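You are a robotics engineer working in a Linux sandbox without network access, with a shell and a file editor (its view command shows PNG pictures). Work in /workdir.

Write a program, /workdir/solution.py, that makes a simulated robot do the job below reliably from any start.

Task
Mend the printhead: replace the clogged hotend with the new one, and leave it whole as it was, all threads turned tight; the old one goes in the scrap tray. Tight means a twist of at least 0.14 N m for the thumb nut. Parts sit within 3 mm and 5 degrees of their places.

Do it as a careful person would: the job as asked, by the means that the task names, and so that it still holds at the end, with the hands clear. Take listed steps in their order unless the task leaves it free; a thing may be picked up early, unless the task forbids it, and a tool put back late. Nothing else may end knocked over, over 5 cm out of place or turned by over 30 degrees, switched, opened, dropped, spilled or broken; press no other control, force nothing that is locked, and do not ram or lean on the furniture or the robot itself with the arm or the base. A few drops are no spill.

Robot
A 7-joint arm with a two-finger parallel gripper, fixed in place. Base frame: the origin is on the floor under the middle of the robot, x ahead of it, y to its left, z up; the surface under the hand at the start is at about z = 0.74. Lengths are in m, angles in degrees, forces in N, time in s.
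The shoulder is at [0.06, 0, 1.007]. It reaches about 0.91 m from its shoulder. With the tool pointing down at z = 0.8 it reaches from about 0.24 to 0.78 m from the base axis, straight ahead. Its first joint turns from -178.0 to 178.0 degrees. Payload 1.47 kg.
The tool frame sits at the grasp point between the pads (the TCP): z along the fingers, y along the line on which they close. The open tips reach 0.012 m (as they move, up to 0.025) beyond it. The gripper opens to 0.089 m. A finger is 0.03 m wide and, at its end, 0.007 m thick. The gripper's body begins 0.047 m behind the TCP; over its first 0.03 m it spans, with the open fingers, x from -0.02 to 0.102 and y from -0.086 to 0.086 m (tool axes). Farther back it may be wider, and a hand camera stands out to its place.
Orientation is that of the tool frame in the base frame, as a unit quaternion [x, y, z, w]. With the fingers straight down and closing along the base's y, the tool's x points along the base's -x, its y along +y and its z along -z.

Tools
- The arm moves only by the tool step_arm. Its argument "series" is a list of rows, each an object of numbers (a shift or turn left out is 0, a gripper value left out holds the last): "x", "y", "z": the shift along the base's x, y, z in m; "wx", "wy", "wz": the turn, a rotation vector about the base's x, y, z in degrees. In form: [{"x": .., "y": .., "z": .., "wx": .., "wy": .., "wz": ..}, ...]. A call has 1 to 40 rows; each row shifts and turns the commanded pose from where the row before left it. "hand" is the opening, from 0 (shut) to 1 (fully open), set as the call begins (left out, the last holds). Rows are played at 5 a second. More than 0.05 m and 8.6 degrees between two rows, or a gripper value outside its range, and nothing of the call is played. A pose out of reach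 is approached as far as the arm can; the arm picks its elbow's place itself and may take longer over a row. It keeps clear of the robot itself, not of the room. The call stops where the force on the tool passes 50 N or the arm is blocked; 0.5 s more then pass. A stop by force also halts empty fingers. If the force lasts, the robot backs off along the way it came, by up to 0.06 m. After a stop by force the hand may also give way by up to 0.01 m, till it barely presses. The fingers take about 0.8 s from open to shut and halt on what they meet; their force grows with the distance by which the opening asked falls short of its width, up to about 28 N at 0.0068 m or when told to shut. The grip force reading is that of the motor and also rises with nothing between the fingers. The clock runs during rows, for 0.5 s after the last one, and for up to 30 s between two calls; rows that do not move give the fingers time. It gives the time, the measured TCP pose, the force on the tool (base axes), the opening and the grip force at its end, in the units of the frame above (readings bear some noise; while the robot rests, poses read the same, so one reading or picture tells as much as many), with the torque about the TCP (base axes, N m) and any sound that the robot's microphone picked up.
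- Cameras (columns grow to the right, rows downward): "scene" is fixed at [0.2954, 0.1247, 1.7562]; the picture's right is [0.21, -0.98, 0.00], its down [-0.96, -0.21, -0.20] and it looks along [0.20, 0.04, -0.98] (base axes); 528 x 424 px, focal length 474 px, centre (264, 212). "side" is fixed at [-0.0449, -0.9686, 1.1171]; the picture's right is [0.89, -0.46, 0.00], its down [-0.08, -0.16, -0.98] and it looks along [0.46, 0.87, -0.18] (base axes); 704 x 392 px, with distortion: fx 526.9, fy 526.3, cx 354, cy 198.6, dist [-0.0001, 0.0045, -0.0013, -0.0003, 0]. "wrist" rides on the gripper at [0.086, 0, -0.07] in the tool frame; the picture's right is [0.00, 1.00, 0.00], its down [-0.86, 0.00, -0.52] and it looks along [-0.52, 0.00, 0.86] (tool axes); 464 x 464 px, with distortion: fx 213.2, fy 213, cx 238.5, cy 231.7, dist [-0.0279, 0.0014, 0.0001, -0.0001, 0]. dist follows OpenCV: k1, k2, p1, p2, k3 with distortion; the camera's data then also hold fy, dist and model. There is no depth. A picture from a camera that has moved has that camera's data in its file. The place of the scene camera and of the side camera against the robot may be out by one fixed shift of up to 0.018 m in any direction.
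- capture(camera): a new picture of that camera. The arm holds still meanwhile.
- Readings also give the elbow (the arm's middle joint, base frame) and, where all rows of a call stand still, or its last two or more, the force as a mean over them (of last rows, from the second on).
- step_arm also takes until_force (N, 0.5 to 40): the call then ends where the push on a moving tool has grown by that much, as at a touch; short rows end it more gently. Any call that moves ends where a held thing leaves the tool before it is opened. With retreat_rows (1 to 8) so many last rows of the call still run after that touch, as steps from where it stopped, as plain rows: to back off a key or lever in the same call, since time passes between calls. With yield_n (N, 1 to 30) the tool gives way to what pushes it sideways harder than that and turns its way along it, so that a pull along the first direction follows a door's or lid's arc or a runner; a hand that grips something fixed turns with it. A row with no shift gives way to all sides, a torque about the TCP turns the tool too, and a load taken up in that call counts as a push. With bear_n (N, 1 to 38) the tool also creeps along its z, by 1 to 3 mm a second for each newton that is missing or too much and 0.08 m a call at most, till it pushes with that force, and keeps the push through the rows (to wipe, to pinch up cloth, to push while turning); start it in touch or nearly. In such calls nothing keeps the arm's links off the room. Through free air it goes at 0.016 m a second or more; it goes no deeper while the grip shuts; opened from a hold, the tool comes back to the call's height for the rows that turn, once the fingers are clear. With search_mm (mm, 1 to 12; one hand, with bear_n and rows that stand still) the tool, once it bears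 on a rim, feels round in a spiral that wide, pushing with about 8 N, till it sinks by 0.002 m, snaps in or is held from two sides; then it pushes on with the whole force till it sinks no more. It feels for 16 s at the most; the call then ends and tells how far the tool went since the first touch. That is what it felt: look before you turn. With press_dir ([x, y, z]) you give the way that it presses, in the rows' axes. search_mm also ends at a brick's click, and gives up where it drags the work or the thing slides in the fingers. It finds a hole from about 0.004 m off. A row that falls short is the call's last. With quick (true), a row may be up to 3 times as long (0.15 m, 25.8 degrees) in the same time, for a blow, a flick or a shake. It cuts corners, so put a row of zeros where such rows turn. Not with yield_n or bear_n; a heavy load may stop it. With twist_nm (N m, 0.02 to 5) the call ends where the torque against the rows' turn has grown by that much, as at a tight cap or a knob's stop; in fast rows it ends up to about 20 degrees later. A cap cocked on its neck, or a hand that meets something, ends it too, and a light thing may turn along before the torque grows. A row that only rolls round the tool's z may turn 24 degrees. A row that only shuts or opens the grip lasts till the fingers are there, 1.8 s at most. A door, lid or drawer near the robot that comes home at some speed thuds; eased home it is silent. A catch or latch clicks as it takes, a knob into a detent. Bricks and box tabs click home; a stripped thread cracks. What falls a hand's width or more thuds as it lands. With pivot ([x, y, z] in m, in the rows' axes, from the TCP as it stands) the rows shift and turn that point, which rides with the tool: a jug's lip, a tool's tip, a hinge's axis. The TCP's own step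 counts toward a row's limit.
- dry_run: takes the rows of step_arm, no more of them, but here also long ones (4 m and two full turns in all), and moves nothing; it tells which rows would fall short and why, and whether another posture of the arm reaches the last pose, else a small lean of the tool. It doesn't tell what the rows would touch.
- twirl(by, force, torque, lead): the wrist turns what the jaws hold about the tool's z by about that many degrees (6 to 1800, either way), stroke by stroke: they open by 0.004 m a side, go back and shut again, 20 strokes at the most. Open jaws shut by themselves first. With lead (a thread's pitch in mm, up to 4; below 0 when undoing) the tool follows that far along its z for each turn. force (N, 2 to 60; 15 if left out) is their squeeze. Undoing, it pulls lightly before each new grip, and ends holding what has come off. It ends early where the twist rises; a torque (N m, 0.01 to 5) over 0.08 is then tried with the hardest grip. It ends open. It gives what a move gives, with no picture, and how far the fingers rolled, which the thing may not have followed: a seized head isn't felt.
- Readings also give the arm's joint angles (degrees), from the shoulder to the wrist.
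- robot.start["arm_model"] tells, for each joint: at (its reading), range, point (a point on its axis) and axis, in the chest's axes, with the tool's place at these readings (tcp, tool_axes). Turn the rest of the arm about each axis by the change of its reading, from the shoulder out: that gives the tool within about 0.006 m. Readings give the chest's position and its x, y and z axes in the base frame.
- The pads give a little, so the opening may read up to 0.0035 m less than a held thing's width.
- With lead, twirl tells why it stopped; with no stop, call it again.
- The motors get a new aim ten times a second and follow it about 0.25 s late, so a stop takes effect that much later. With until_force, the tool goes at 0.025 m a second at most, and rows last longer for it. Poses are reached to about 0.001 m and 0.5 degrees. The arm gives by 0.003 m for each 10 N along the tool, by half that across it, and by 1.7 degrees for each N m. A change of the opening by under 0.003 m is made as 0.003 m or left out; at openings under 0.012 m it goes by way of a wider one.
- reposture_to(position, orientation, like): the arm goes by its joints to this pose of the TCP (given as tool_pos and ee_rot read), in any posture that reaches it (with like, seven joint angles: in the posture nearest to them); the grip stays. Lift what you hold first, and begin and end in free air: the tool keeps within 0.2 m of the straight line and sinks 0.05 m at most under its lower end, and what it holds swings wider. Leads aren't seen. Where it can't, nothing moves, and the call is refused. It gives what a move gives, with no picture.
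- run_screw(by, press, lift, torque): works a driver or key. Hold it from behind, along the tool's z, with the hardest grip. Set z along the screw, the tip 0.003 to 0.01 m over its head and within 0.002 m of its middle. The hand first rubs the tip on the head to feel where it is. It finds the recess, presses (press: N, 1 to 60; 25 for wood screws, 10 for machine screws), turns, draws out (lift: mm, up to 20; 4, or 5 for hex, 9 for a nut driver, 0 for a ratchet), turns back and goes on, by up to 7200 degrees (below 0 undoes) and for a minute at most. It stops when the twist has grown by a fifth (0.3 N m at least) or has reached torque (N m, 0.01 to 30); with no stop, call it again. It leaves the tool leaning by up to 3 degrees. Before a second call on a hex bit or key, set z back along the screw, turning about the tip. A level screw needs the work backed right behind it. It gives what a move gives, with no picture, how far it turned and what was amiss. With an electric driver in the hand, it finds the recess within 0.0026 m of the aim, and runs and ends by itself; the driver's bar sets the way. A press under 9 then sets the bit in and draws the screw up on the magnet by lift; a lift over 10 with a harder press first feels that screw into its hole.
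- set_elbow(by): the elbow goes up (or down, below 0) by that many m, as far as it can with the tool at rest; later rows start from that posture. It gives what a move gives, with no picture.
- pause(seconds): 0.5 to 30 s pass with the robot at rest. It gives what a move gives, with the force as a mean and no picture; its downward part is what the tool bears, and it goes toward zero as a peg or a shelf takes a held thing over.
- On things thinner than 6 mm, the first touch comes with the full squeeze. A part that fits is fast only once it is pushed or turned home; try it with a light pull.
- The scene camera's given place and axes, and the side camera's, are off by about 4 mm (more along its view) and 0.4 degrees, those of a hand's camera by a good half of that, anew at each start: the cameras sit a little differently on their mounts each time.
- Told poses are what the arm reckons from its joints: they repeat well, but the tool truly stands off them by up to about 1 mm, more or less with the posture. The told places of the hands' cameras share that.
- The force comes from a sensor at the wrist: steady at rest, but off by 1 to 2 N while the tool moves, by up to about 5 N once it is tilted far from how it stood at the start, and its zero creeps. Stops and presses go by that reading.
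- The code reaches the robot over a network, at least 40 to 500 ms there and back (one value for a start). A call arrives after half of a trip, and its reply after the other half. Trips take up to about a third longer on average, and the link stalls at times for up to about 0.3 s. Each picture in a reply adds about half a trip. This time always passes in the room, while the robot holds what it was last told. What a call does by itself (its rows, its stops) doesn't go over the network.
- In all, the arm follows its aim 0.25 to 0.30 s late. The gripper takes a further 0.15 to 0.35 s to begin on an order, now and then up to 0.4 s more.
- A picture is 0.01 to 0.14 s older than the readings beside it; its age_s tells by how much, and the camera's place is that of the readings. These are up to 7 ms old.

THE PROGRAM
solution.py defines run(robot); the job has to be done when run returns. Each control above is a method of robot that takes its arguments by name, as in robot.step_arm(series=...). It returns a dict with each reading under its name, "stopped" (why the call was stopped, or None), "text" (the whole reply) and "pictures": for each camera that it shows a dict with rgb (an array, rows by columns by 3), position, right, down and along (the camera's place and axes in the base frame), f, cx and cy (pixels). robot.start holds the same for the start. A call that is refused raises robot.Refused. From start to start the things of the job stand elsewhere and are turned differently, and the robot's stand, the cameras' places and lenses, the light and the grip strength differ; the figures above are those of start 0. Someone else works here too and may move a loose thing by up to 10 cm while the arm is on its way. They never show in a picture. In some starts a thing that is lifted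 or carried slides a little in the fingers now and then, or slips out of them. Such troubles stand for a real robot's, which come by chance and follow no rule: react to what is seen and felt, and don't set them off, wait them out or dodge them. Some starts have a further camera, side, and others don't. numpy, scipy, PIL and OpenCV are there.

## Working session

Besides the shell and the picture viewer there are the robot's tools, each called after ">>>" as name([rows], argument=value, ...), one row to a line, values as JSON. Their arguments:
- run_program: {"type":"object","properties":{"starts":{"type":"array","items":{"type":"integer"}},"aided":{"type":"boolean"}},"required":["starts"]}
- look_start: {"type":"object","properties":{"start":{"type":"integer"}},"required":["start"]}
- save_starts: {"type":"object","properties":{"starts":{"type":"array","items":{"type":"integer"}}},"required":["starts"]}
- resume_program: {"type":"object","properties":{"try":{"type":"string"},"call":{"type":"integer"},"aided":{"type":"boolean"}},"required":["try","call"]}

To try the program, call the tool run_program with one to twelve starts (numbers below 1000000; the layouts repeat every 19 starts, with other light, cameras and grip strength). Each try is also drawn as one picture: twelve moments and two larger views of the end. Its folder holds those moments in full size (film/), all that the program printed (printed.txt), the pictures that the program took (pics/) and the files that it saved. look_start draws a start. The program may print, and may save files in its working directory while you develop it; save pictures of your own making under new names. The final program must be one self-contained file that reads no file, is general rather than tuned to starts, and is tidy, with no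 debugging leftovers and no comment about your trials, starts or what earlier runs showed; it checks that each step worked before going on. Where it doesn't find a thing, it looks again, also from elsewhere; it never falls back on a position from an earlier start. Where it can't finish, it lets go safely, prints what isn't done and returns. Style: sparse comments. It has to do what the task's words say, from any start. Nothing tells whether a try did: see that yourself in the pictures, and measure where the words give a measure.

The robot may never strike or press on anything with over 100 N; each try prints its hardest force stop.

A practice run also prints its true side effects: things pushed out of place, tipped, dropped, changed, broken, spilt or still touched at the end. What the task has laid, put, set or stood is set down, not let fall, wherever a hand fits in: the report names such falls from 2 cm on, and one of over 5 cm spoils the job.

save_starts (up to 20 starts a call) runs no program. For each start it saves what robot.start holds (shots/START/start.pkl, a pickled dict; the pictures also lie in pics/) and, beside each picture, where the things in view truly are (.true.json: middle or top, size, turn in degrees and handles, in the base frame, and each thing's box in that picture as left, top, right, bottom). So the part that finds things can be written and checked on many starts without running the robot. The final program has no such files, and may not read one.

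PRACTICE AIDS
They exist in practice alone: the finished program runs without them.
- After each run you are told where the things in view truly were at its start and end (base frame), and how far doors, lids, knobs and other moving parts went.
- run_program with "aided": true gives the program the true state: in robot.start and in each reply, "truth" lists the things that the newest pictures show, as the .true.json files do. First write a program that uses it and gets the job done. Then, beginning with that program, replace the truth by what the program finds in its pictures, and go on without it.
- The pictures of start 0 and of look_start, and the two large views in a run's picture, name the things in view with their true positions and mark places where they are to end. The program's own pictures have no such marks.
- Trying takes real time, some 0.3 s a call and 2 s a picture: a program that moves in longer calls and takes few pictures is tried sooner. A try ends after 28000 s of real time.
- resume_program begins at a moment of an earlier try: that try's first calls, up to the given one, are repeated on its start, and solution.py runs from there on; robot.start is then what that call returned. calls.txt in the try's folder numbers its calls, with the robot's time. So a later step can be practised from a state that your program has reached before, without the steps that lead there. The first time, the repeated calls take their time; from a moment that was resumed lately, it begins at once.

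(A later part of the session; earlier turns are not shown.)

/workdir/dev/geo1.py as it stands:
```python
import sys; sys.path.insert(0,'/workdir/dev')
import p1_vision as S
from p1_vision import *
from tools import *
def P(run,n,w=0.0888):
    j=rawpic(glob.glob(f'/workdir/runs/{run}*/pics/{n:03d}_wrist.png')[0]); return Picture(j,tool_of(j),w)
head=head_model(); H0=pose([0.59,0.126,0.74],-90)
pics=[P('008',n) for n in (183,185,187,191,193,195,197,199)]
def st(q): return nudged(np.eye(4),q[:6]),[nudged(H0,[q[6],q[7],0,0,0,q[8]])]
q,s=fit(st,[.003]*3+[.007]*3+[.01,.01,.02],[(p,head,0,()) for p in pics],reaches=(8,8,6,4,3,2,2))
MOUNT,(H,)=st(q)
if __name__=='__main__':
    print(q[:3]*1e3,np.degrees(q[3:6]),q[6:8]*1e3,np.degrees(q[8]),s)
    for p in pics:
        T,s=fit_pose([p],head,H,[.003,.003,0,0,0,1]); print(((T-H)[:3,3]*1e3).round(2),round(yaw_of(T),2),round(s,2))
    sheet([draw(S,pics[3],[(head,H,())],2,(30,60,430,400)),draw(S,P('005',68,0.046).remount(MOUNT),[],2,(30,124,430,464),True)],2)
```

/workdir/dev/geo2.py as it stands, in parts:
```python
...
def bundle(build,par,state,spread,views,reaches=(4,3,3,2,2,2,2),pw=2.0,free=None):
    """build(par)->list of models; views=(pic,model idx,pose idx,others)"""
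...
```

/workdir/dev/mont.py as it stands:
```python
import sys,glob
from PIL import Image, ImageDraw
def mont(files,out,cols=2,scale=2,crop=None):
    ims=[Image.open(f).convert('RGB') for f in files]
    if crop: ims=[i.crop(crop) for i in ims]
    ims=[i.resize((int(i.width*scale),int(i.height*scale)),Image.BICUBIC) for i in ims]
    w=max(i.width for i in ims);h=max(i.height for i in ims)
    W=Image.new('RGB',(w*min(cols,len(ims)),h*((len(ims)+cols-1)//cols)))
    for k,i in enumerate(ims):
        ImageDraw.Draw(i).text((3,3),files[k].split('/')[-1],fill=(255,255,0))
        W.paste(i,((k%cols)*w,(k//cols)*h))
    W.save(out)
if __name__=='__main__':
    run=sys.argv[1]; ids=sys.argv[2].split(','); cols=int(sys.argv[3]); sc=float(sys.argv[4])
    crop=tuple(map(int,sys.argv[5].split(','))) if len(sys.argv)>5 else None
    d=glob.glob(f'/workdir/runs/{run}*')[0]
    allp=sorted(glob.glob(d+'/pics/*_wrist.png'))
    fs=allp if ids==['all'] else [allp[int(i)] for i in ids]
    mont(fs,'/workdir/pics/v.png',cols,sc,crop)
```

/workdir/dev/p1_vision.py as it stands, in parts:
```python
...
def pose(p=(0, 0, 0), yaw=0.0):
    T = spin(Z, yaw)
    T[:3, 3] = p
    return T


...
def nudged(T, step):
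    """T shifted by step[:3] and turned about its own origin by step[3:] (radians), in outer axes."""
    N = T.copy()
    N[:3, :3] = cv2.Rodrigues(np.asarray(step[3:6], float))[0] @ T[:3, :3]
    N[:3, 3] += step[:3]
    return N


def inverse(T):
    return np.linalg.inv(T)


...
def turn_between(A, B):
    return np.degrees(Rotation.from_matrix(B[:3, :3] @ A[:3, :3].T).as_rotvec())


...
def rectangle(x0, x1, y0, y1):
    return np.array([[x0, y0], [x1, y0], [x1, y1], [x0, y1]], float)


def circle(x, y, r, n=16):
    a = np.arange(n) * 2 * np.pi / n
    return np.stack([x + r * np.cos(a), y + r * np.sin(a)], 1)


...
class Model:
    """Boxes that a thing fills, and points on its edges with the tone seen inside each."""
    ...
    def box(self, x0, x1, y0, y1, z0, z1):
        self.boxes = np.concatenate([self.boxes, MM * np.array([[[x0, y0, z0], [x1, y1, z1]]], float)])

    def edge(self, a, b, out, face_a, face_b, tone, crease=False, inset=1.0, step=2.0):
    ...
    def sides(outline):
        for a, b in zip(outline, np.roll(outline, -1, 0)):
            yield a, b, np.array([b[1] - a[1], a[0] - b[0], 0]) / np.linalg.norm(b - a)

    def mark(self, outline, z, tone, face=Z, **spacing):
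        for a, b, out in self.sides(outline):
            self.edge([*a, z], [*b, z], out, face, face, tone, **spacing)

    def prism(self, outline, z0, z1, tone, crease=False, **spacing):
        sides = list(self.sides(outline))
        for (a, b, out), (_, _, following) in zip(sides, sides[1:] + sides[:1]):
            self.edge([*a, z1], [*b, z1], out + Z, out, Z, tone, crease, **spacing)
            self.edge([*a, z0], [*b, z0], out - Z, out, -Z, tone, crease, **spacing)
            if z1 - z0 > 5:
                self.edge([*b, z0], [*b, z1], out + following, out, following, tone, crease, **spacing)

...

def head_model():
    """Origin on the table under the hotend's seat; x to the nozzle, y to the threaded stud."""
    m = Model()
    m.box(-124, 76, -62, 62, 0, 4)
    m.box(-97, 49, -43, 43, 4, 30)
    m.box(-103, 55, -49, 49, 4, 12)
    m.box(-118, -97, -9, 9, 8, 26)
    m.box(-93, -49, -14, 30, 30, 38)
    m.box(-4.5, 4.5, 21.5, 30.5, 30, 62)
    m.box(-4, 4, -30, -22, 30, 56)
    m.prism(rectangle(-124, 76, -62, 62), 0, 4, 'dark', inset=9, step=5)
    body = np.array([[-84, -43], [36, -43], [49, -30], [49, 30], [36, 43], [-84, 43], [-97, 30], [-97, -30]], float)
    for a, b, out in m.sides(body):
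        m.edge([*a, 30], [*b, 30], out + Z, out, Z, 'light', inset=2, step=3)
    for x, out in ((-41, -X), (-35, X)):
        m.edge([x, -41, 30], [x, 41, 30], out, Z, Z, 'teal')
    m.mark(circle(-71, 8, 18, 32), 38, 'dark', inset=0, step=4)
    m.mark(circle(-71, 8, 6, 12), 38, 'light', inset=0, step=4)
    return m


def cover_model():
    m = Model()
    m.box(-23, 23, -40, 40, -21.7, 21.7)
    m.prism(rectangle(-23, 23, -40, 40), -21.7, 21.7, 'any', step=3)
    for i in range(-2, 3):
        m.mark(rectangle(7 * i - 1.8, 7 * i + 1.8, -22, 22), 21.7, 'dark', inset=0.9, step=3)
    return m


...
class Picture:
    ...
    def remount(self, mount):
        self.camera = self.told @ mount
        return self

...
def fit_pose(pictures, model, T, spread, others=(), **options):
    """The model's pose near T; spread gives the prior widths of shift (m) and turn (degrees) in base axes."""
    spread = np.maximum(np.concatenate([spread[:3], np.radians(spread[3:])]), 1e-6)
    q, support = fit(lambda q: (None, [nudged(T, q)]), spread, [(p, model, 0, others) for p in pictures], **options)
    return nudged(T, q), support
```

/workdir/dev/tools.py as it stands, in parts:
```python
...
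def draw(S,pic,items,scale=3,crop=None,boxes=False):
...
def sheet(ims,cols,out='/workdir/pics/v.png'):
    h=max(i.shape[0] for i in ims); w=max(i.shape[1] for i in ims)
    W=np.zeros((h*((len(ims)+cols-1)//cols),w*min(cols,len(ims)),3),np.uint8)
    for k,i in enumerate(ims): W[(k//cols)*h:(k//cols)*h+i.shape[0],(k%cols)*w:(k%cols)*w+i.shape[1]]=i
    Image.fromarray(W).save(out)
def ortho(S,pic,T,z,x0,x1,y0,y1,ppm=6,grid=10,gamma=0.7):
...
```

View /workdir/pics/v.png

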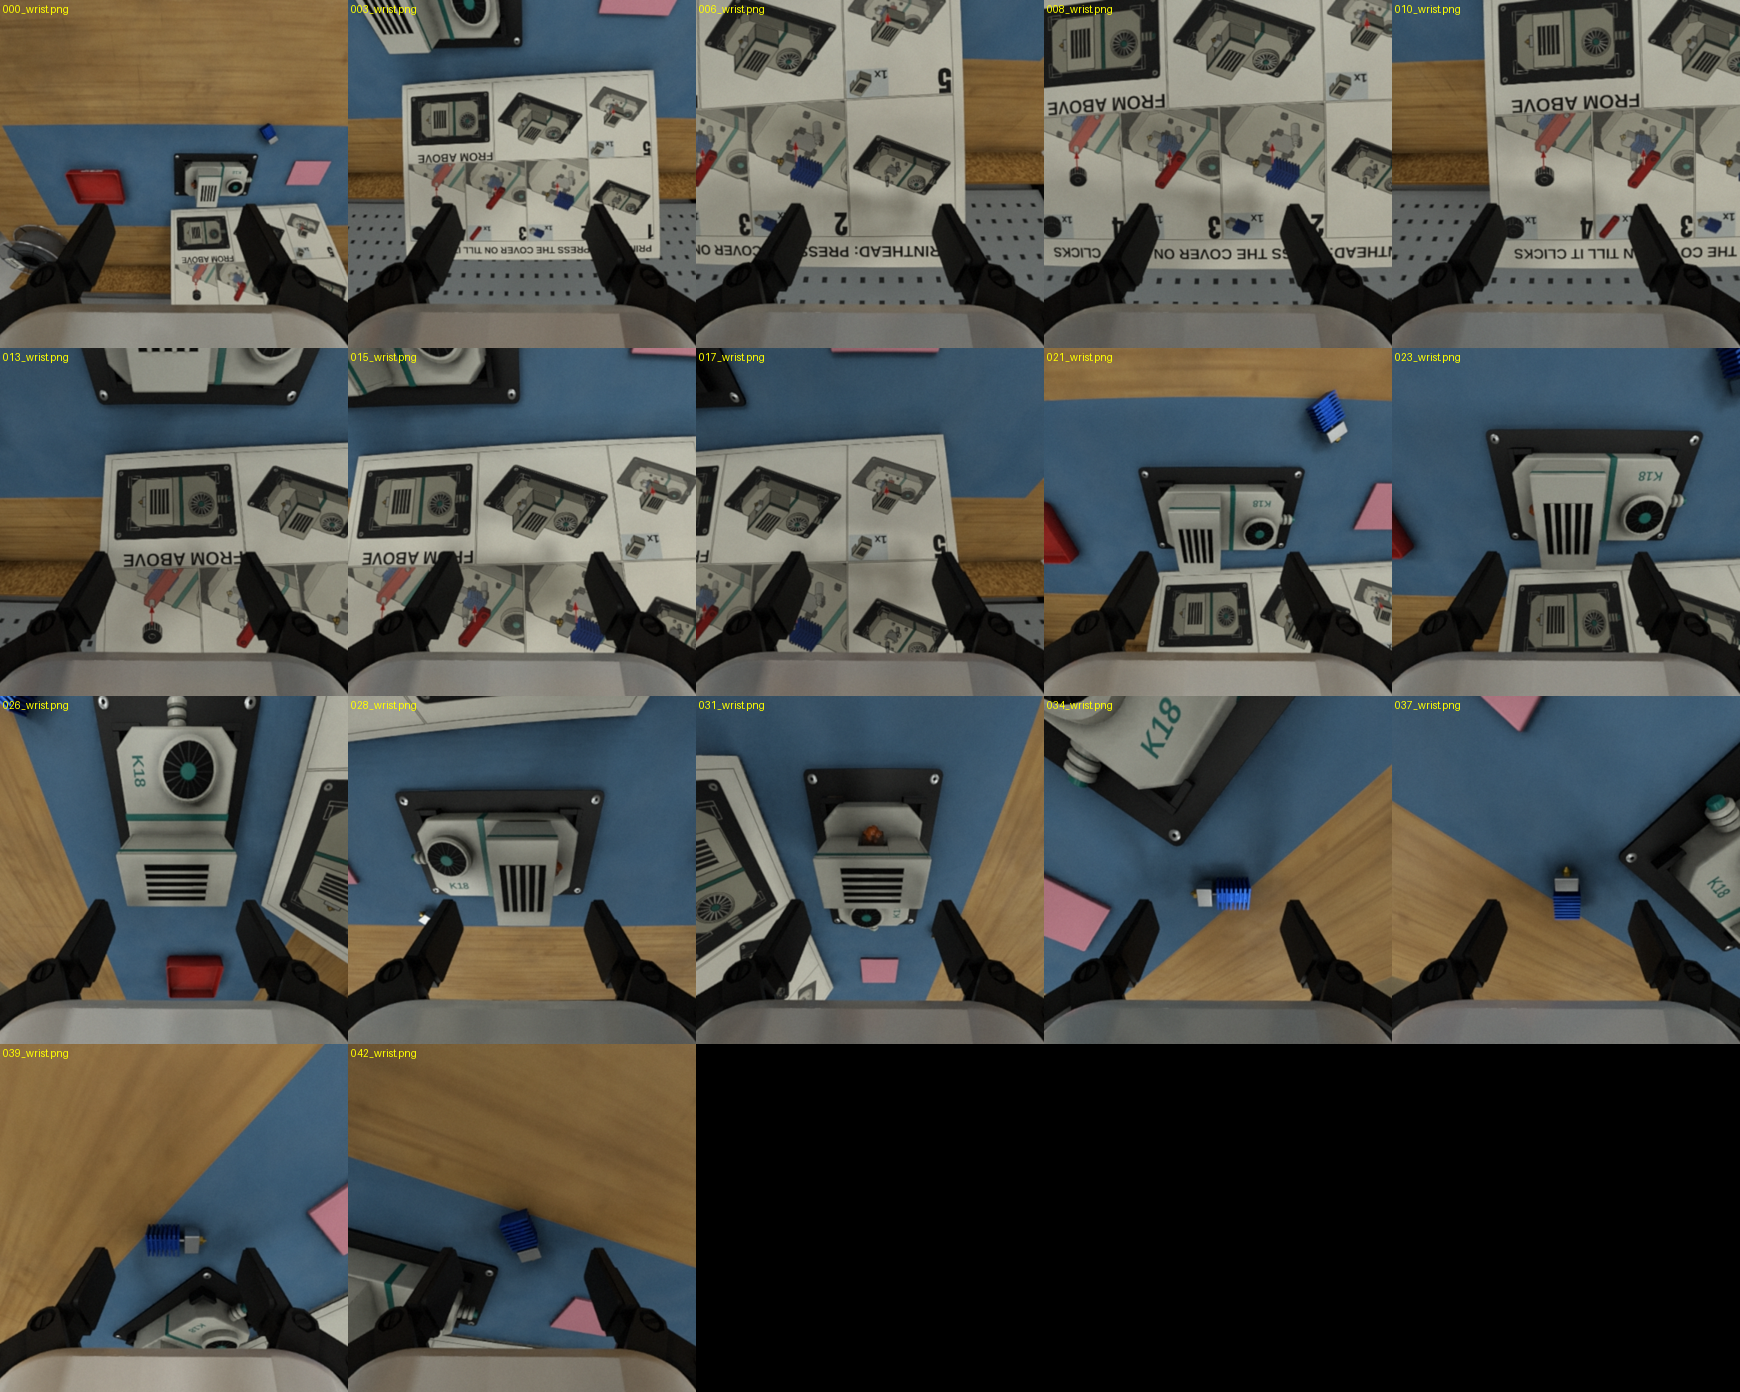

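```bash
cd /workdir; python3 - <<'E'
import re
s=open('dev/p1_vision.py').read()
a=s.index('def head_model'); b=s.index('def cover_model')
s=s[:a]+'''def head_model():
    """Origin on the table under the hotend's seat; x to the nozzle, y to the threaded stud."""
    m = Model()
    m.box(-124, 76, -62.5, 62.5, 0, 4)
    m.box(-96, 48, -42, 42, 4, 30)
    m.box(-103, 55, -49, 49, 4, 12)
    m.box(-120, -96, -7, 7, 8, 23)
    m.box(-91, -49, -13, 29, 30, 40)
    m.box(-4.5, 4.5, 21.5, 30.5, 30, 62)
    m.box(-4, 4, -30, -22, 30, 58)
    m.prism(rectangle(-124, 76, -62.5, 62.5), 0.8, 4, 'dark', inset=9, step=5)
    body = np.array([[-84, -42], [36, -42], [48, -30], [48, 30], [36, 42], [-84, 42], [-96, 30], [-96, -30]], float)
    for a, b, out in m.sides(body):
        m.edge([*a, 30], [*b, 30], out + Z, out, Z, 'light', inset=2, step=3)
    for x, out in ((-39.8, -X), (-34, X)):
        m.edge([x, -39, 30.8], [x, 39, 30.8], out, Z, Z, 'teal')
    m.mark(circle(-69.9, 8, 17.3, 32), 40, 'dark', inset=0, step=4)
    m.mark(circle(-69.9, 8, 5.2, 12), 41.6, 'light', inset=0, step=4)
    return m


'''+s[b:]
open('dev/p1_vision.py','w').write(s)
E
cd dev; python3 geo1.py; cat > t.py <<'E'
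from geo1 import *
ps=[P('003',n).remount(MOUNT) for n in (21,23,26,28,31)]
for p in ps:
    T,s=fit_pose([p],head,H,[.003,.003,.003,1,1,1],[(cover_model(),H@pose([0,0,.0517]))]); print(((T-H)[:3,3]*1e3).round(2),turn_between(H,T).round(2),round(s,2))
hs=[P('003',n).remount(MOUNT) for n in (34,37,39,42,21)]
T=pose([0.481,0.26,0.74],40)@pose([-0.011,0,0])
sheet([ortho(S,p,H,73.5,-35,35,-48,48,5,5) for p in ps]+[ortho(S,p,T,16,-25,45,-30,30,5,5) for p in hs]+[ortho(S,p,T,8,-25,45,-30,30,5,5) for p in hs],5)
E
python3 t.py
```

```text
[ 2.36501428 -0.47271292  1.96080276] [-0.21402831 -0.07549578 -0.18947927] [-0.23072705  0.68263601] 0.0021237978233082273 0.9156008623300307
[-0.04  0.   -0.  ] -89.98 0.95
[ 0.02 -0.21 -0.  ] -90.01 0.95
[0.04 0.08 0.  ] -89.96 0.95
[ 0.15 -0.09  0.  ] -90.05 0.88
[-0.1   0.09 -0.  ] -90.0 0.91
[-0.11 -0.02 -0.  ] -90.06 0.91
[-0.06 -0.03 -0.  ] -89.99 0.94
[0.05 0.11 0.  ] -90.02 0.95
[0.41 0.28 0.48] [-0.08 -0.01  0.1 ] 0.94
[-0.43 -0.64 -0.83] [-0.03 -0.09 -0.03] 0.9
[-0.25  0.17  0.16] [ 0.01 -0.01  0.1 ] 0.96
[-0.2  -0.04  0.08] [0.   0.15 0.07] 0.96
[0.22 0.34 0.07] [0.14 0.06 0.16] 0.95
```

View /workdir/pics/v.png

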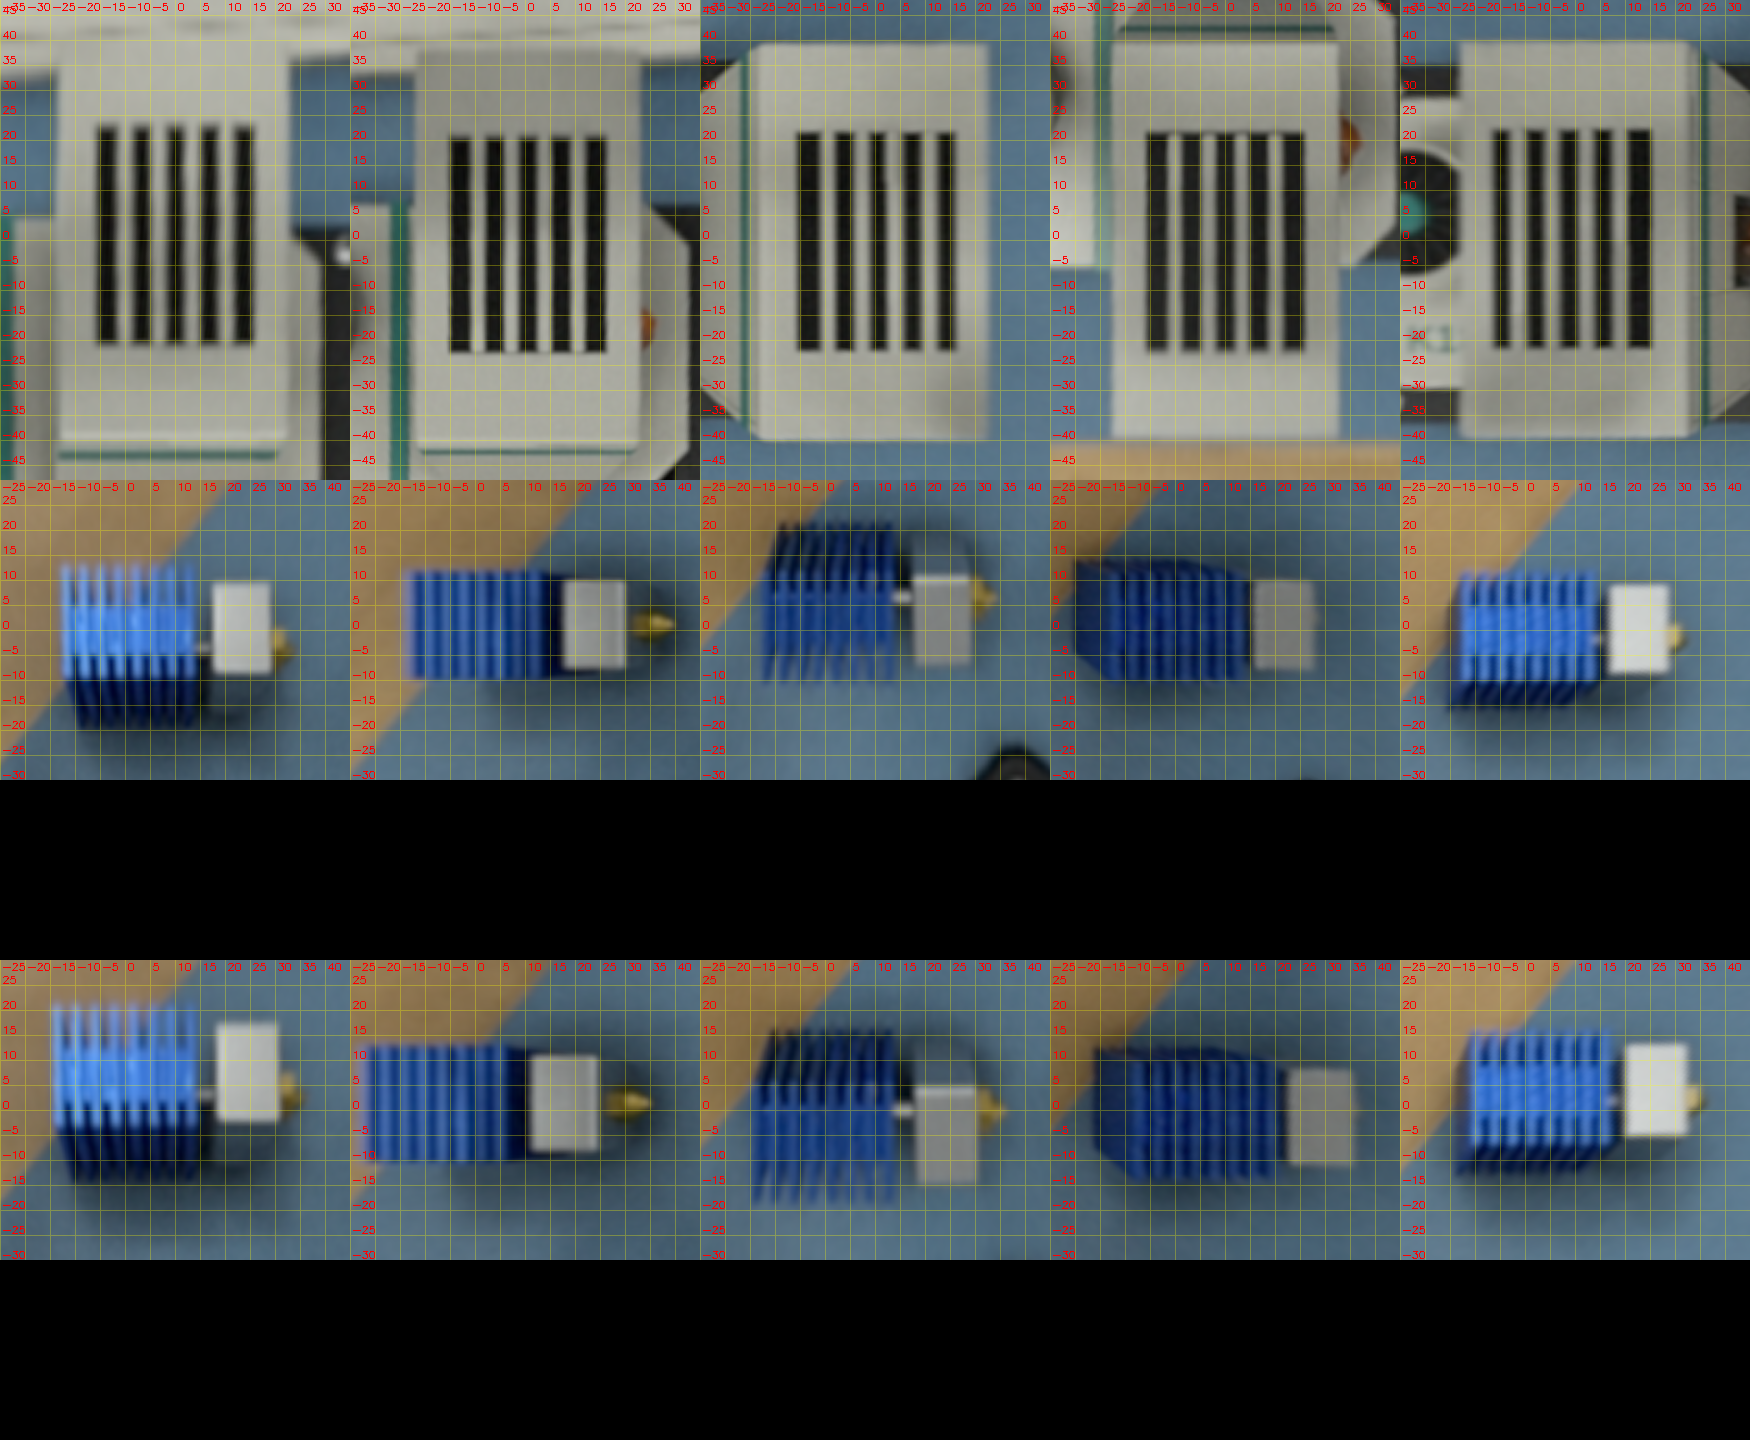

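```bash
cd /workdir; python3 dev/mont.py 005 all 4 0.9; cp pics/v.png pics/v2.png;  python3 dev/mont.py 006 all 4 0.9; cat > dev/t.py <<'E'
from geo1 import *
from geo2 import bundle
ps=[P('003',n).remount(MOUNT) for n in (21,26,28,31)]
def cov(p):
    m=Model(); m.box(-23,23,-40,40,-21.7,21.7)
    m.prism(rectangle(-p['x'],p['x'],-p['y'],p['y']),-21.7,p['z'],'any',step=3)
    for i in range(-2,3): m.mark(rectangle(p['p']*i-p['w'],p['p']*i+p['w'],-p['l'],p['l']),p['sz'],'dark',inset=0.9,step=3)
    return [m,head]
C0=H@pose([0,0,.0517])
def st(q): return MOUNT,[nudged(C0,[q[0],q[1],0,0,0,q[2]])]
q,p=bundle(cov,dict(x=23,y=40,z=21.7,p=7,w=1.9,l=22,sz=21.7),st,[.002,.002,.02],[(p,0,0,()) for p in ps]); print(q)
cm=cov(p)[0]; C=st(q)[1][0]
ims=[draw(S,p,[(cm,C,())],2.5,'auto') for p in ps]
hs=[P('003',n).remount(MOUNT) for n in (34,37,39,42,21)]
T0=pose([0.481,0.26,0.748],40)@pose([-0.011,0,0])
def hot(p):
    m=Model(); m.box(-13,13,-11,11,-8,8); m.box(16.5,28.5,-9,9,-8,8); m.box(28,35.4,-2,2,-2,2)
    m.prism(rectangle(-p['x'],p['x'],-p['y'],p['y']),-8,p['z'],'blue',step=1.5)
    m.prism(rectangle(p['b0'],p['b1'],-p['by'],p['by']),p['bz0'],p['bz'],'any',crease=True,step=1.5)
    return [m]
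def st(q): return MOUNT,[nudged(T0,[q[0],q[1],0,0,0,q[2]])]
q,p=bundle(hot,dict(x=13,y=11,z=8,b0=16.5,b1=28.5,by=9,bz0=-8,bz=8),st,[.002,.002,.02],[(p,0,0,()) for p in hs]); print(q)
hm=hot(p)[0]; T=st(q)[1][0]
ims+=[draw(S,p,[(hm,T,())],5,'auto') for p in hs]
sheet(ims,4,'/workdir/pics/v3.png')
E
cd dev; python3 t.py | sed 's/np.float64//g'
```

```text
support 0.801 rms 0.284
{'x': ((22.84), (0.03)), 'y': ((39.68), (0.04)), 'z': ((21.62), (0.06)), 'p': ((6.73), (0.01)), 'w': ((1.95), (0.02)), 'l': ((21.71), (0.07)), 'sz': ((22.93), (0.03))}
[-2.28760273e-05  1.67772250e-04  1.99857448e-05]
support 0.721 rms 0.364
{'x': ((13.01), (0.03)), 'y': ((10.51), (0.04)), 'z': ((9.01), (0.08)), 'b0': ((16.94), (0.08)), 'b1': ((28.52), (0.05)), 'by': ((8.86), (0.04)), 'bz0': ((-10.78), (0.2)), 'bz': ((6.79), (0.07))}
[-7.54556627e-05  1.02123363e-03  1.17672246e-02]
```

View /workdir/pics/v3.png

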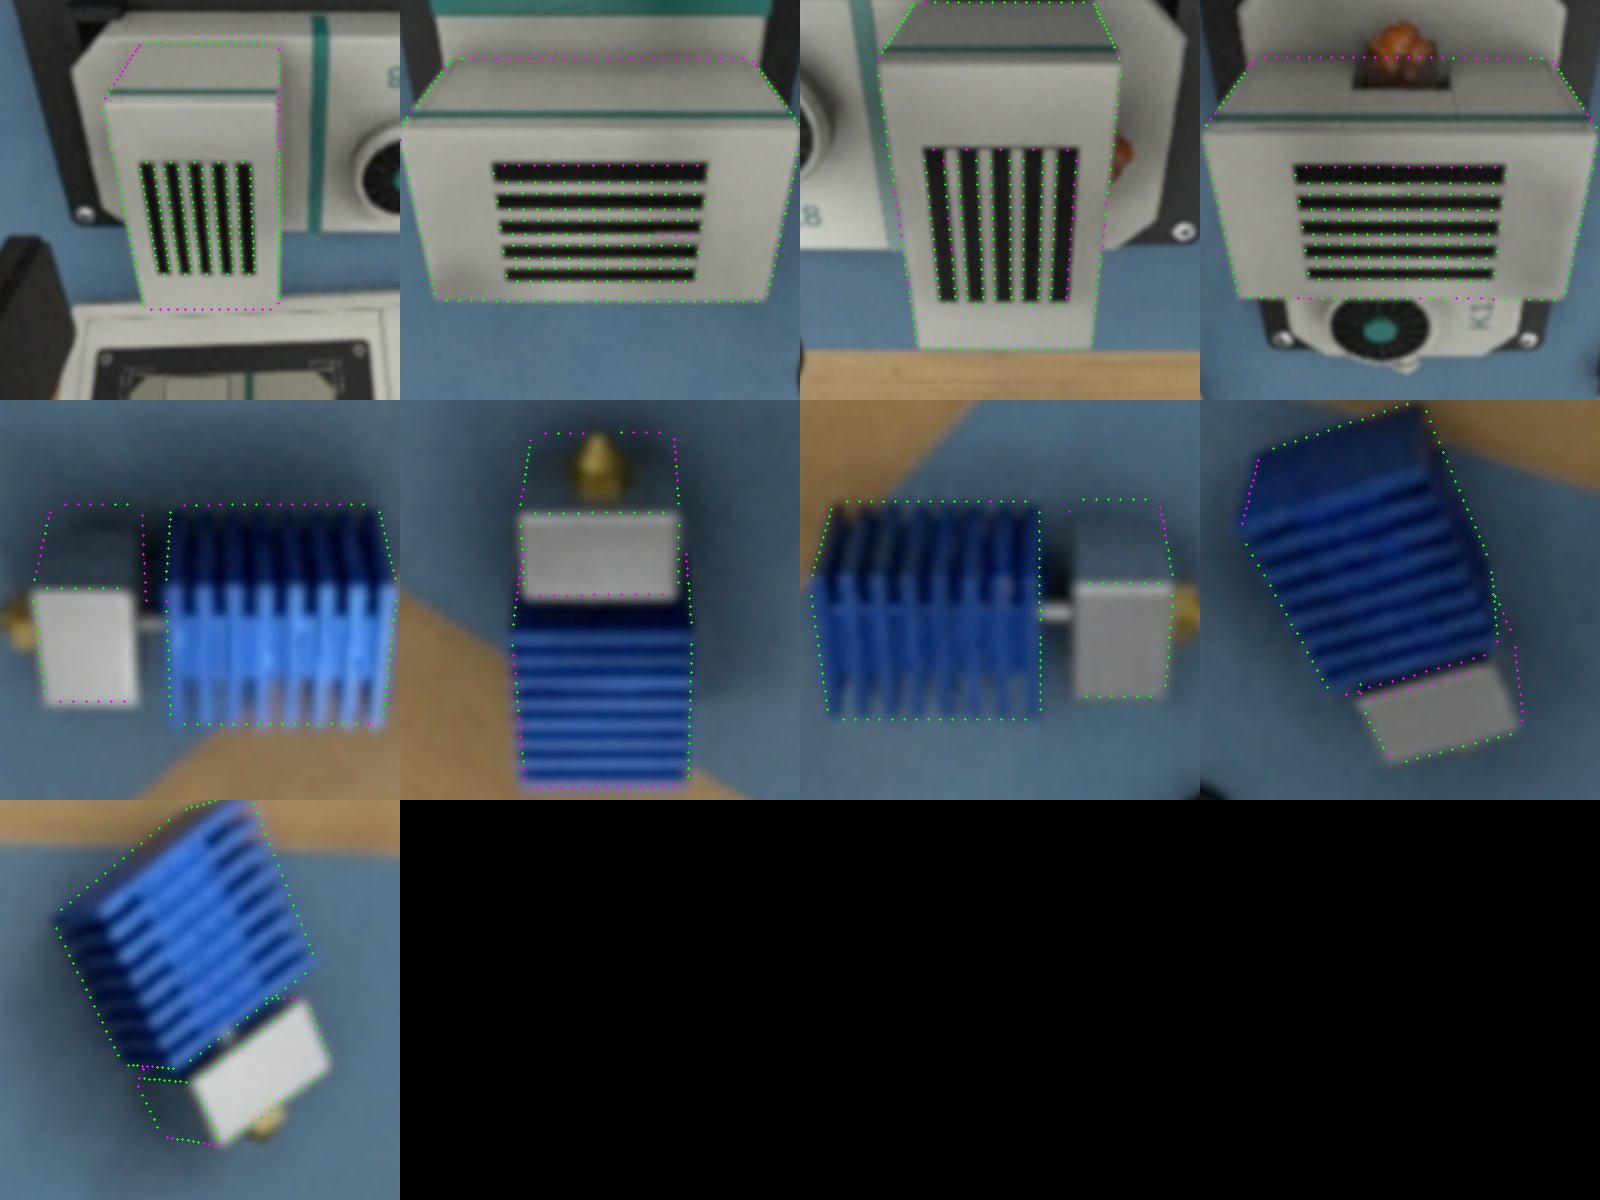

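View /workdir/pics/v2.png

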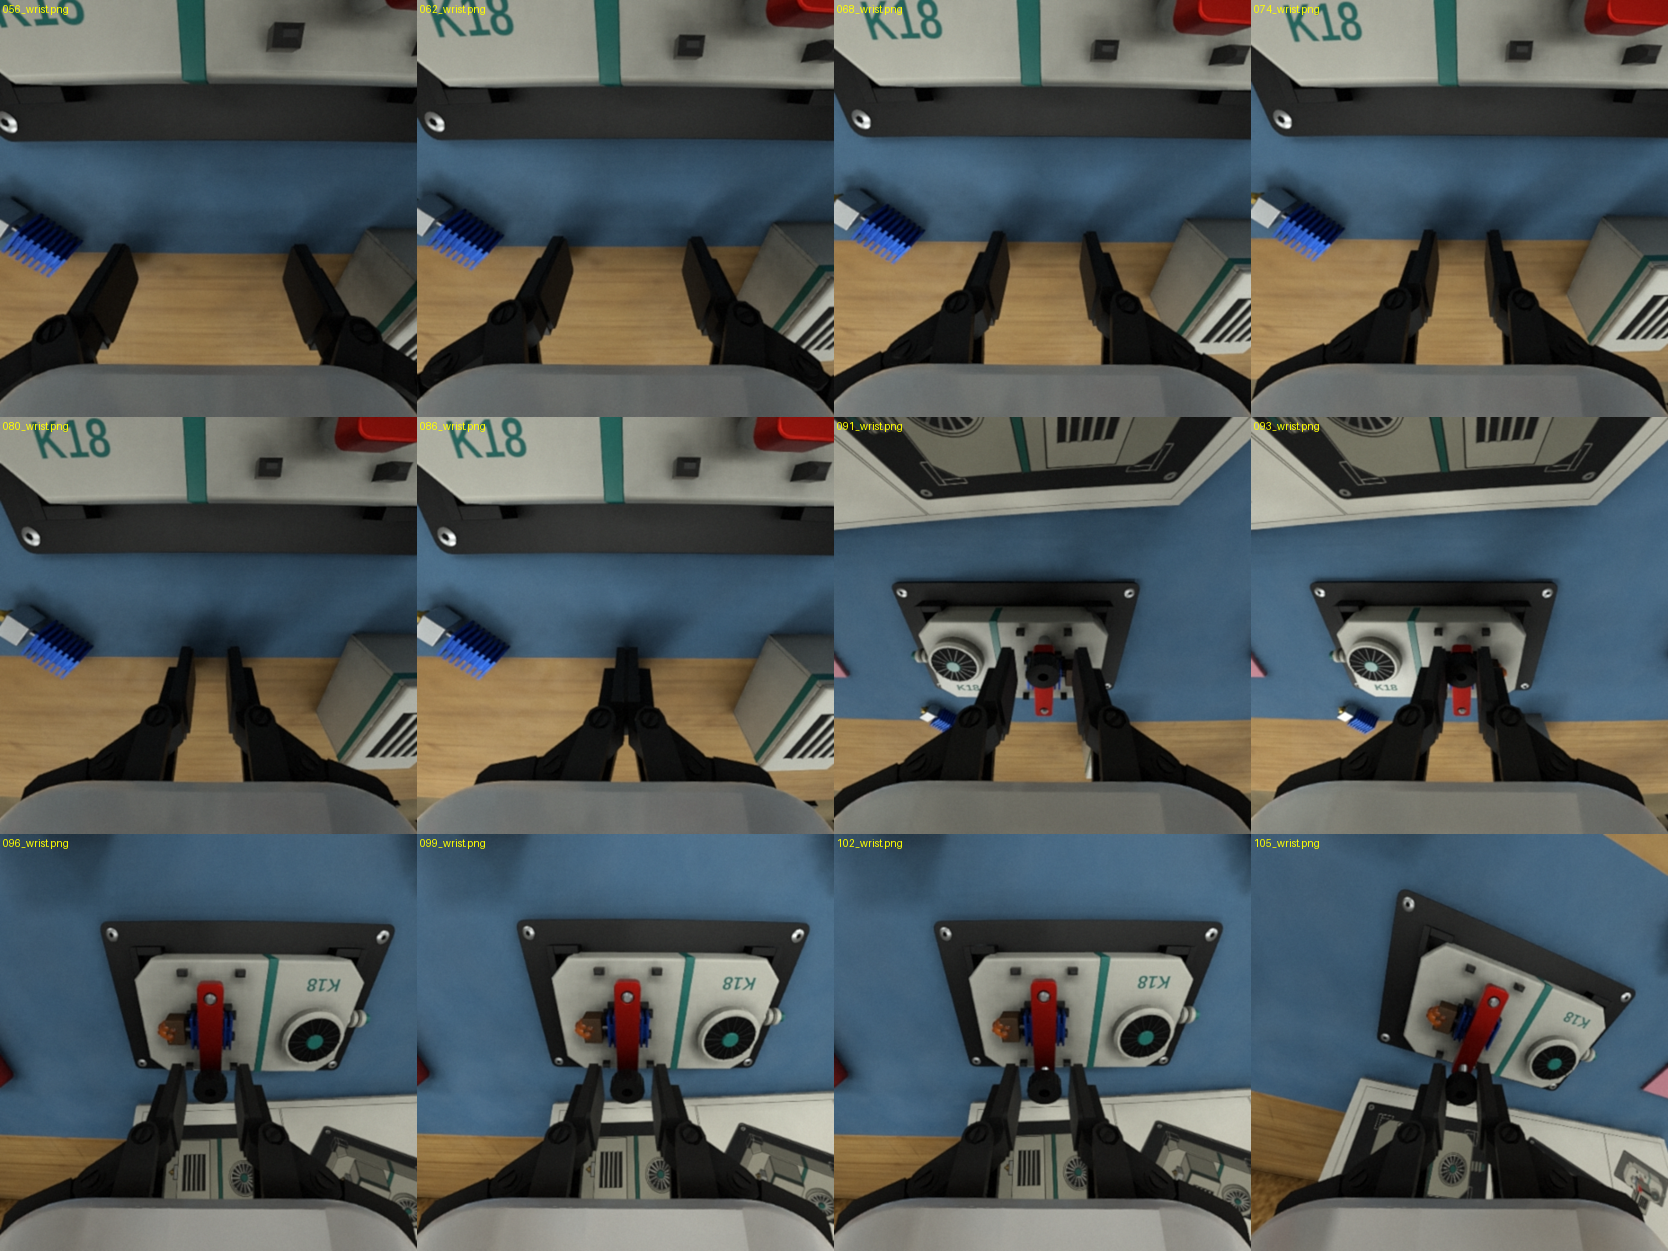

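View /workdir/pics/v.png

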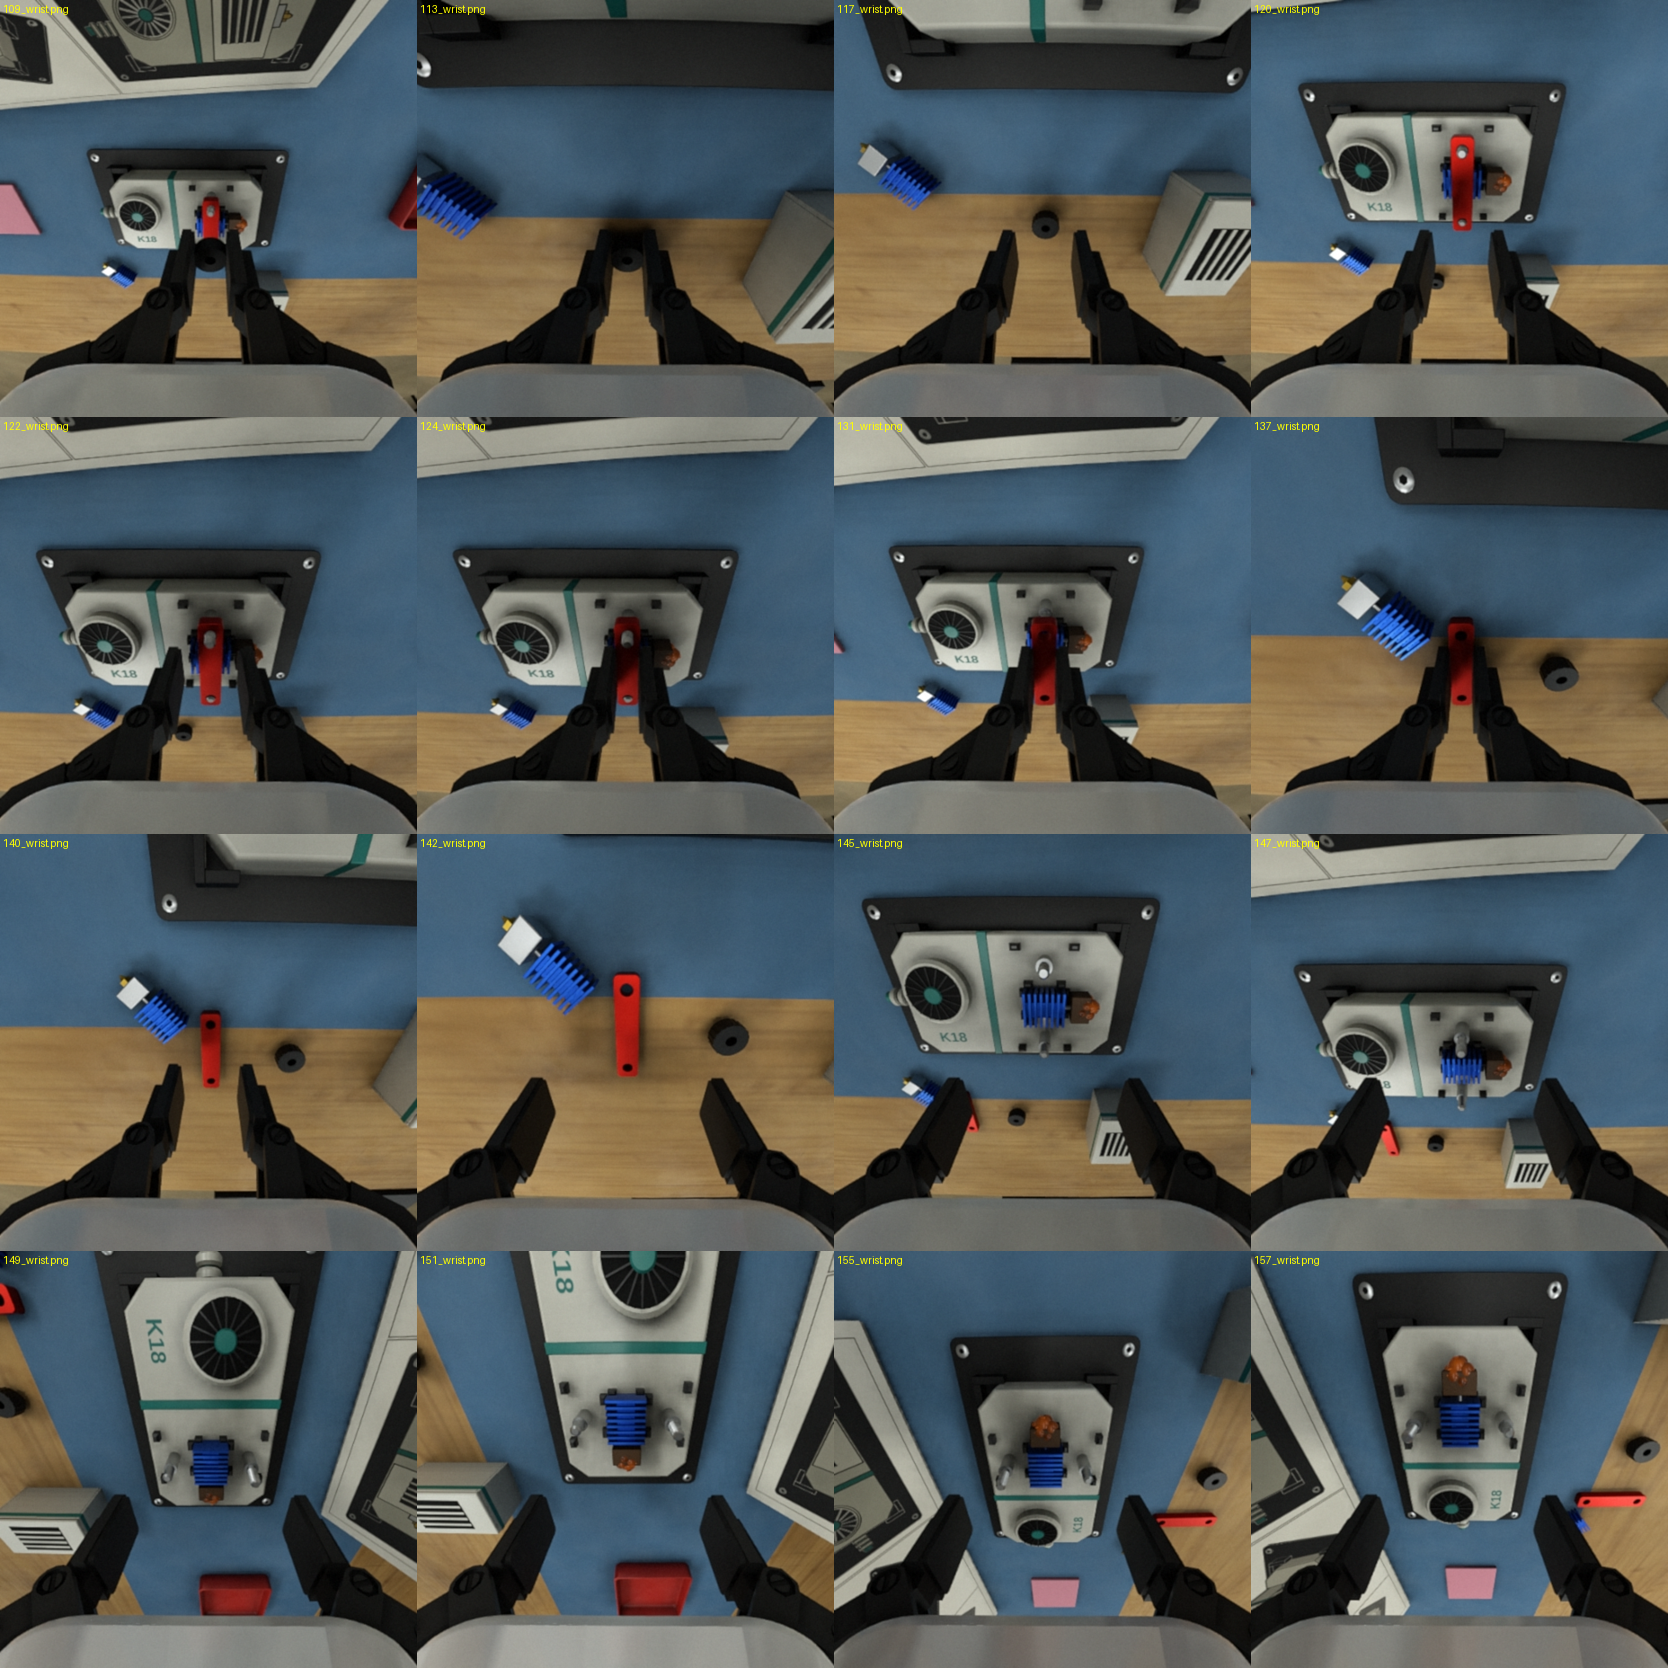

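```bash
cd /workdir; cat > dev/t.py <<'E'
from geo1 import *
from geo2 import bundle
ps=[P('003',n).remount(MOUNT) for n in (21,23,26,28,31)]
def cov(p):
    m=Model(); m.box(-23,23,-40,40,0,42)
    m.prism(rectangle(-p['x'],p['x'],-p['y'],p['y']),0,p['z'],'any',step=3)
    for s in(-1,1): m.edge([s*p['dx'],-20,p['dz']],[s*p['dx'],20,p['dz']],s*X,Z,Z,'dark',step=3)
    for i in (-1.5,-0.5,0.5,1.5):
        for s in(-1,1):
            x=p['p']*i+s*p['w']
            m.edge([x,-20,p['rz']],[x,20,p['rz']],s*X+Z,s*X,Z,'light',step=3)
            m.edge([x,-20,p['dz']],[x,20,p['dz']],s*X-Z,s*X,-Z,'light',step=3)
    for i in range(-2,3):
        for s in(-1,1): m.edge([p['p']*i-1,s*p['l'],p['dz']],[p['p']*i+1,s*p['l'],p['dz']],s*Y,Z,Z,'dark',inset=0,step=0.7)
    for a,b,out in m.sides(rectangle(-23.2,23.2,-40.2,40.2)):
        m.edge([*a,p['t0']],[*b,p['t0']],-Z,out,out,'teal',inset=3,step=3); m.edge([*a,p['t1']],[*b,p['t1']],Z,out,out,'teal',inset=3,step=3)
    return [m,head]
C0=H@pose([0,0,.030])
# per-picture camera from head
for p in ps:
    T,s=fit_pose([p],head,H,[.003,.003,.003,1,1,1],[(cover_model(),H@pose([0,0,.0517]))]); p.told=H@inverse(T)@p.told
def st(q): return MOUNT,[nudged(C0,[q[0],q[1],0,0,0,q[2]])]
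q,p=bundle(cov,dict(x=23,y=40,z=42,p=6.8,w=1.3,l=22,dx=16,dz=42.3,rz=43.5,t0=33,t1=37),st,[.002,.002,.02],[(p,0,0,()) for p in ps]); print(q)
cm=cov(p)[0]; C=st(q)[1][0]
ims=[draw(S,p,[(cm,C,())],2.5,'auto') for p in ps]
hs=[P('006',n,w).remount(MOUNT) for n,w in ((117,.046),(137,.014),(140,.046),(142,.089))]+[P('005',n,w).remount(MOUNT) for n,w in((56,.089),(74,.03))]+[P('003',n).remount(MOUNT) for n in (34,37,39,42,21)]
T0=pose([0.481,0.26,0.748],40)@pose([-0.011,0,0])
def hot(p):
    m=Model(); m.box(-13,13,-11,11,-8,8); m.box(16.5,28.5,-9,9,-8,7); m.box(28,35.4,-2,2,-2,2)
    m.prism(rectangle(-p['x'],p['x'],-p['y'],p['y']),p['z0'],p['z'],'blue',step=1.5)
    for a,b,out in m.sides(rectangle(p['b0'],p['b1'],-p['by'],p['by'])): m.edge([*a,p['bz']],[*b,p['bz']],out,Z,Z,'any',step=1.5)
    return [m]
def st(q): return MOUNT,[nudged(T0,[q[0],q[1],0,0,0,q[2]])]
q,p=bundle(hot,dict(x=13,y=11,z0=-8,z=8,b0=16.5,b1=28.5,by=9,bz=8),st,[.002,.002,.02],[(p,0,0,()) for p in hs]); print(q)
hm=hot(p)[0]; T=st(q)[1][0]
ims+=[draw(S,p,[(hm,T,())],4,'auto') for p in hs[:7]]
for p in hs:
    U,s=fit_pose([p],hm,T,[.003,.003,0,0,0,5]); print(((U-T)[:3,3]*1e3).round(2),turn_between(T,U).round(2),round(s,2))
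sheet(ims,4,'/workdir/pics/v.png')
E
cd dev; python3 t.py | sed 's/np.float64//g'; grep -i " T " ../runs/006*/printed.txt | head -20;  grep -i " T " ../runs/008*/printed.txt | head
```

```text
support 0.855 rms 0.21
{'x': ((22.8), (0.03)), 'y': ((39.75), (0.03)), 'z': ((43.23), (0.06)), 'p': ((6.65), (0.01)), 'w': ((1.31), (0.02)), 'l': ((21.77), (0.03)), 'dx': ((15.75), (0.03)), 'dz': ((44.09), (0.04)), 'rz': ((44.85), (0.05)), 't0': ((35.24), (0.08)), 't1': ((39.21), (0.08))}
[-4.00223070e-05  9.30327082e-05 -9.76212837e-04]
support 0.746 rms 0.434
{'x': ((12.87), (0.02)), 'y': ((10.76), (0.03)), 'z0': ((-7.42), (0.07)), 'z': ((8.52), (0.05)), 'b0': ((17.22), (0.04)), 'b1': ((28.64), (0.04)), 'by': ((8.79), (0.03)), 'bz': ((6.58), (0.05))}
[-0.00072702  0.00058456  0.00897611]
[-0.04 -0.41 -0.  ] [ 0.    0.   -0.13] 0.87
[-0.1   0.11  0.  ] [-0.    0.   -0.15] 0.84
[-0.34  0.18  0.  ] [-0.    0.   -0.29] 0.9
[-0.15  0.06  0.  ] [-0.   -0.    0.04] 0.9
[ 0.25 -0.35  0.  ] [-0.   -0.    0.19] 0.94
[ 0.18 -0.37  0.  ] [ 0.    0.   -0.01] 0.94
[0.18 0.96 0.  ] [0.   0.   0.51] 0.92
[ 0.32  0.46 -0.  ] [ 0.   -0.   -0.04] 0.78
[0.73 0.35 0.  ] [ 0.   -0.    0.21] 0.93
[ 0.42 -0.08  0.  ] [ 0.   -0.   -0.07] 0.92
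[0.51 0.28 0.  ] [-0.    0.    0.04] 0.92
   T thumb nut [0.614, 0.125, 0.842] -95.0 1 [0.835, 0.85] 
   T thumb nut [0.439, 0.161, 0.747] -95.0 1 [0.74, 0.754] 
   T thumb nut [0.439, 0.161, 0.747] -95.0 0 [0.74, 0.754] 
   T clamp bar [0.591, 0.126, 0.808] -90.0 0 [0.804, 0.812] 
   T clamp bar [0.44, 0.221, 0.744] -90.0 0 [0.74, 0.748] 
   T clamp bar [0.44, 0.221, 0.744] -90.0 0 [0.74, 0.748] 
   T clogged hotend [0.589, 0.115, 0.789] -90.0 0 [0.781, 0.797] 
   T clogged hotend [0.62, -0.149, 0.752] -90.0 0 [0.744, 0.76] 
   T clogged hotend [0.62, -0.149, 0.752] -90.0 0 [0.744, 0.76] 
```

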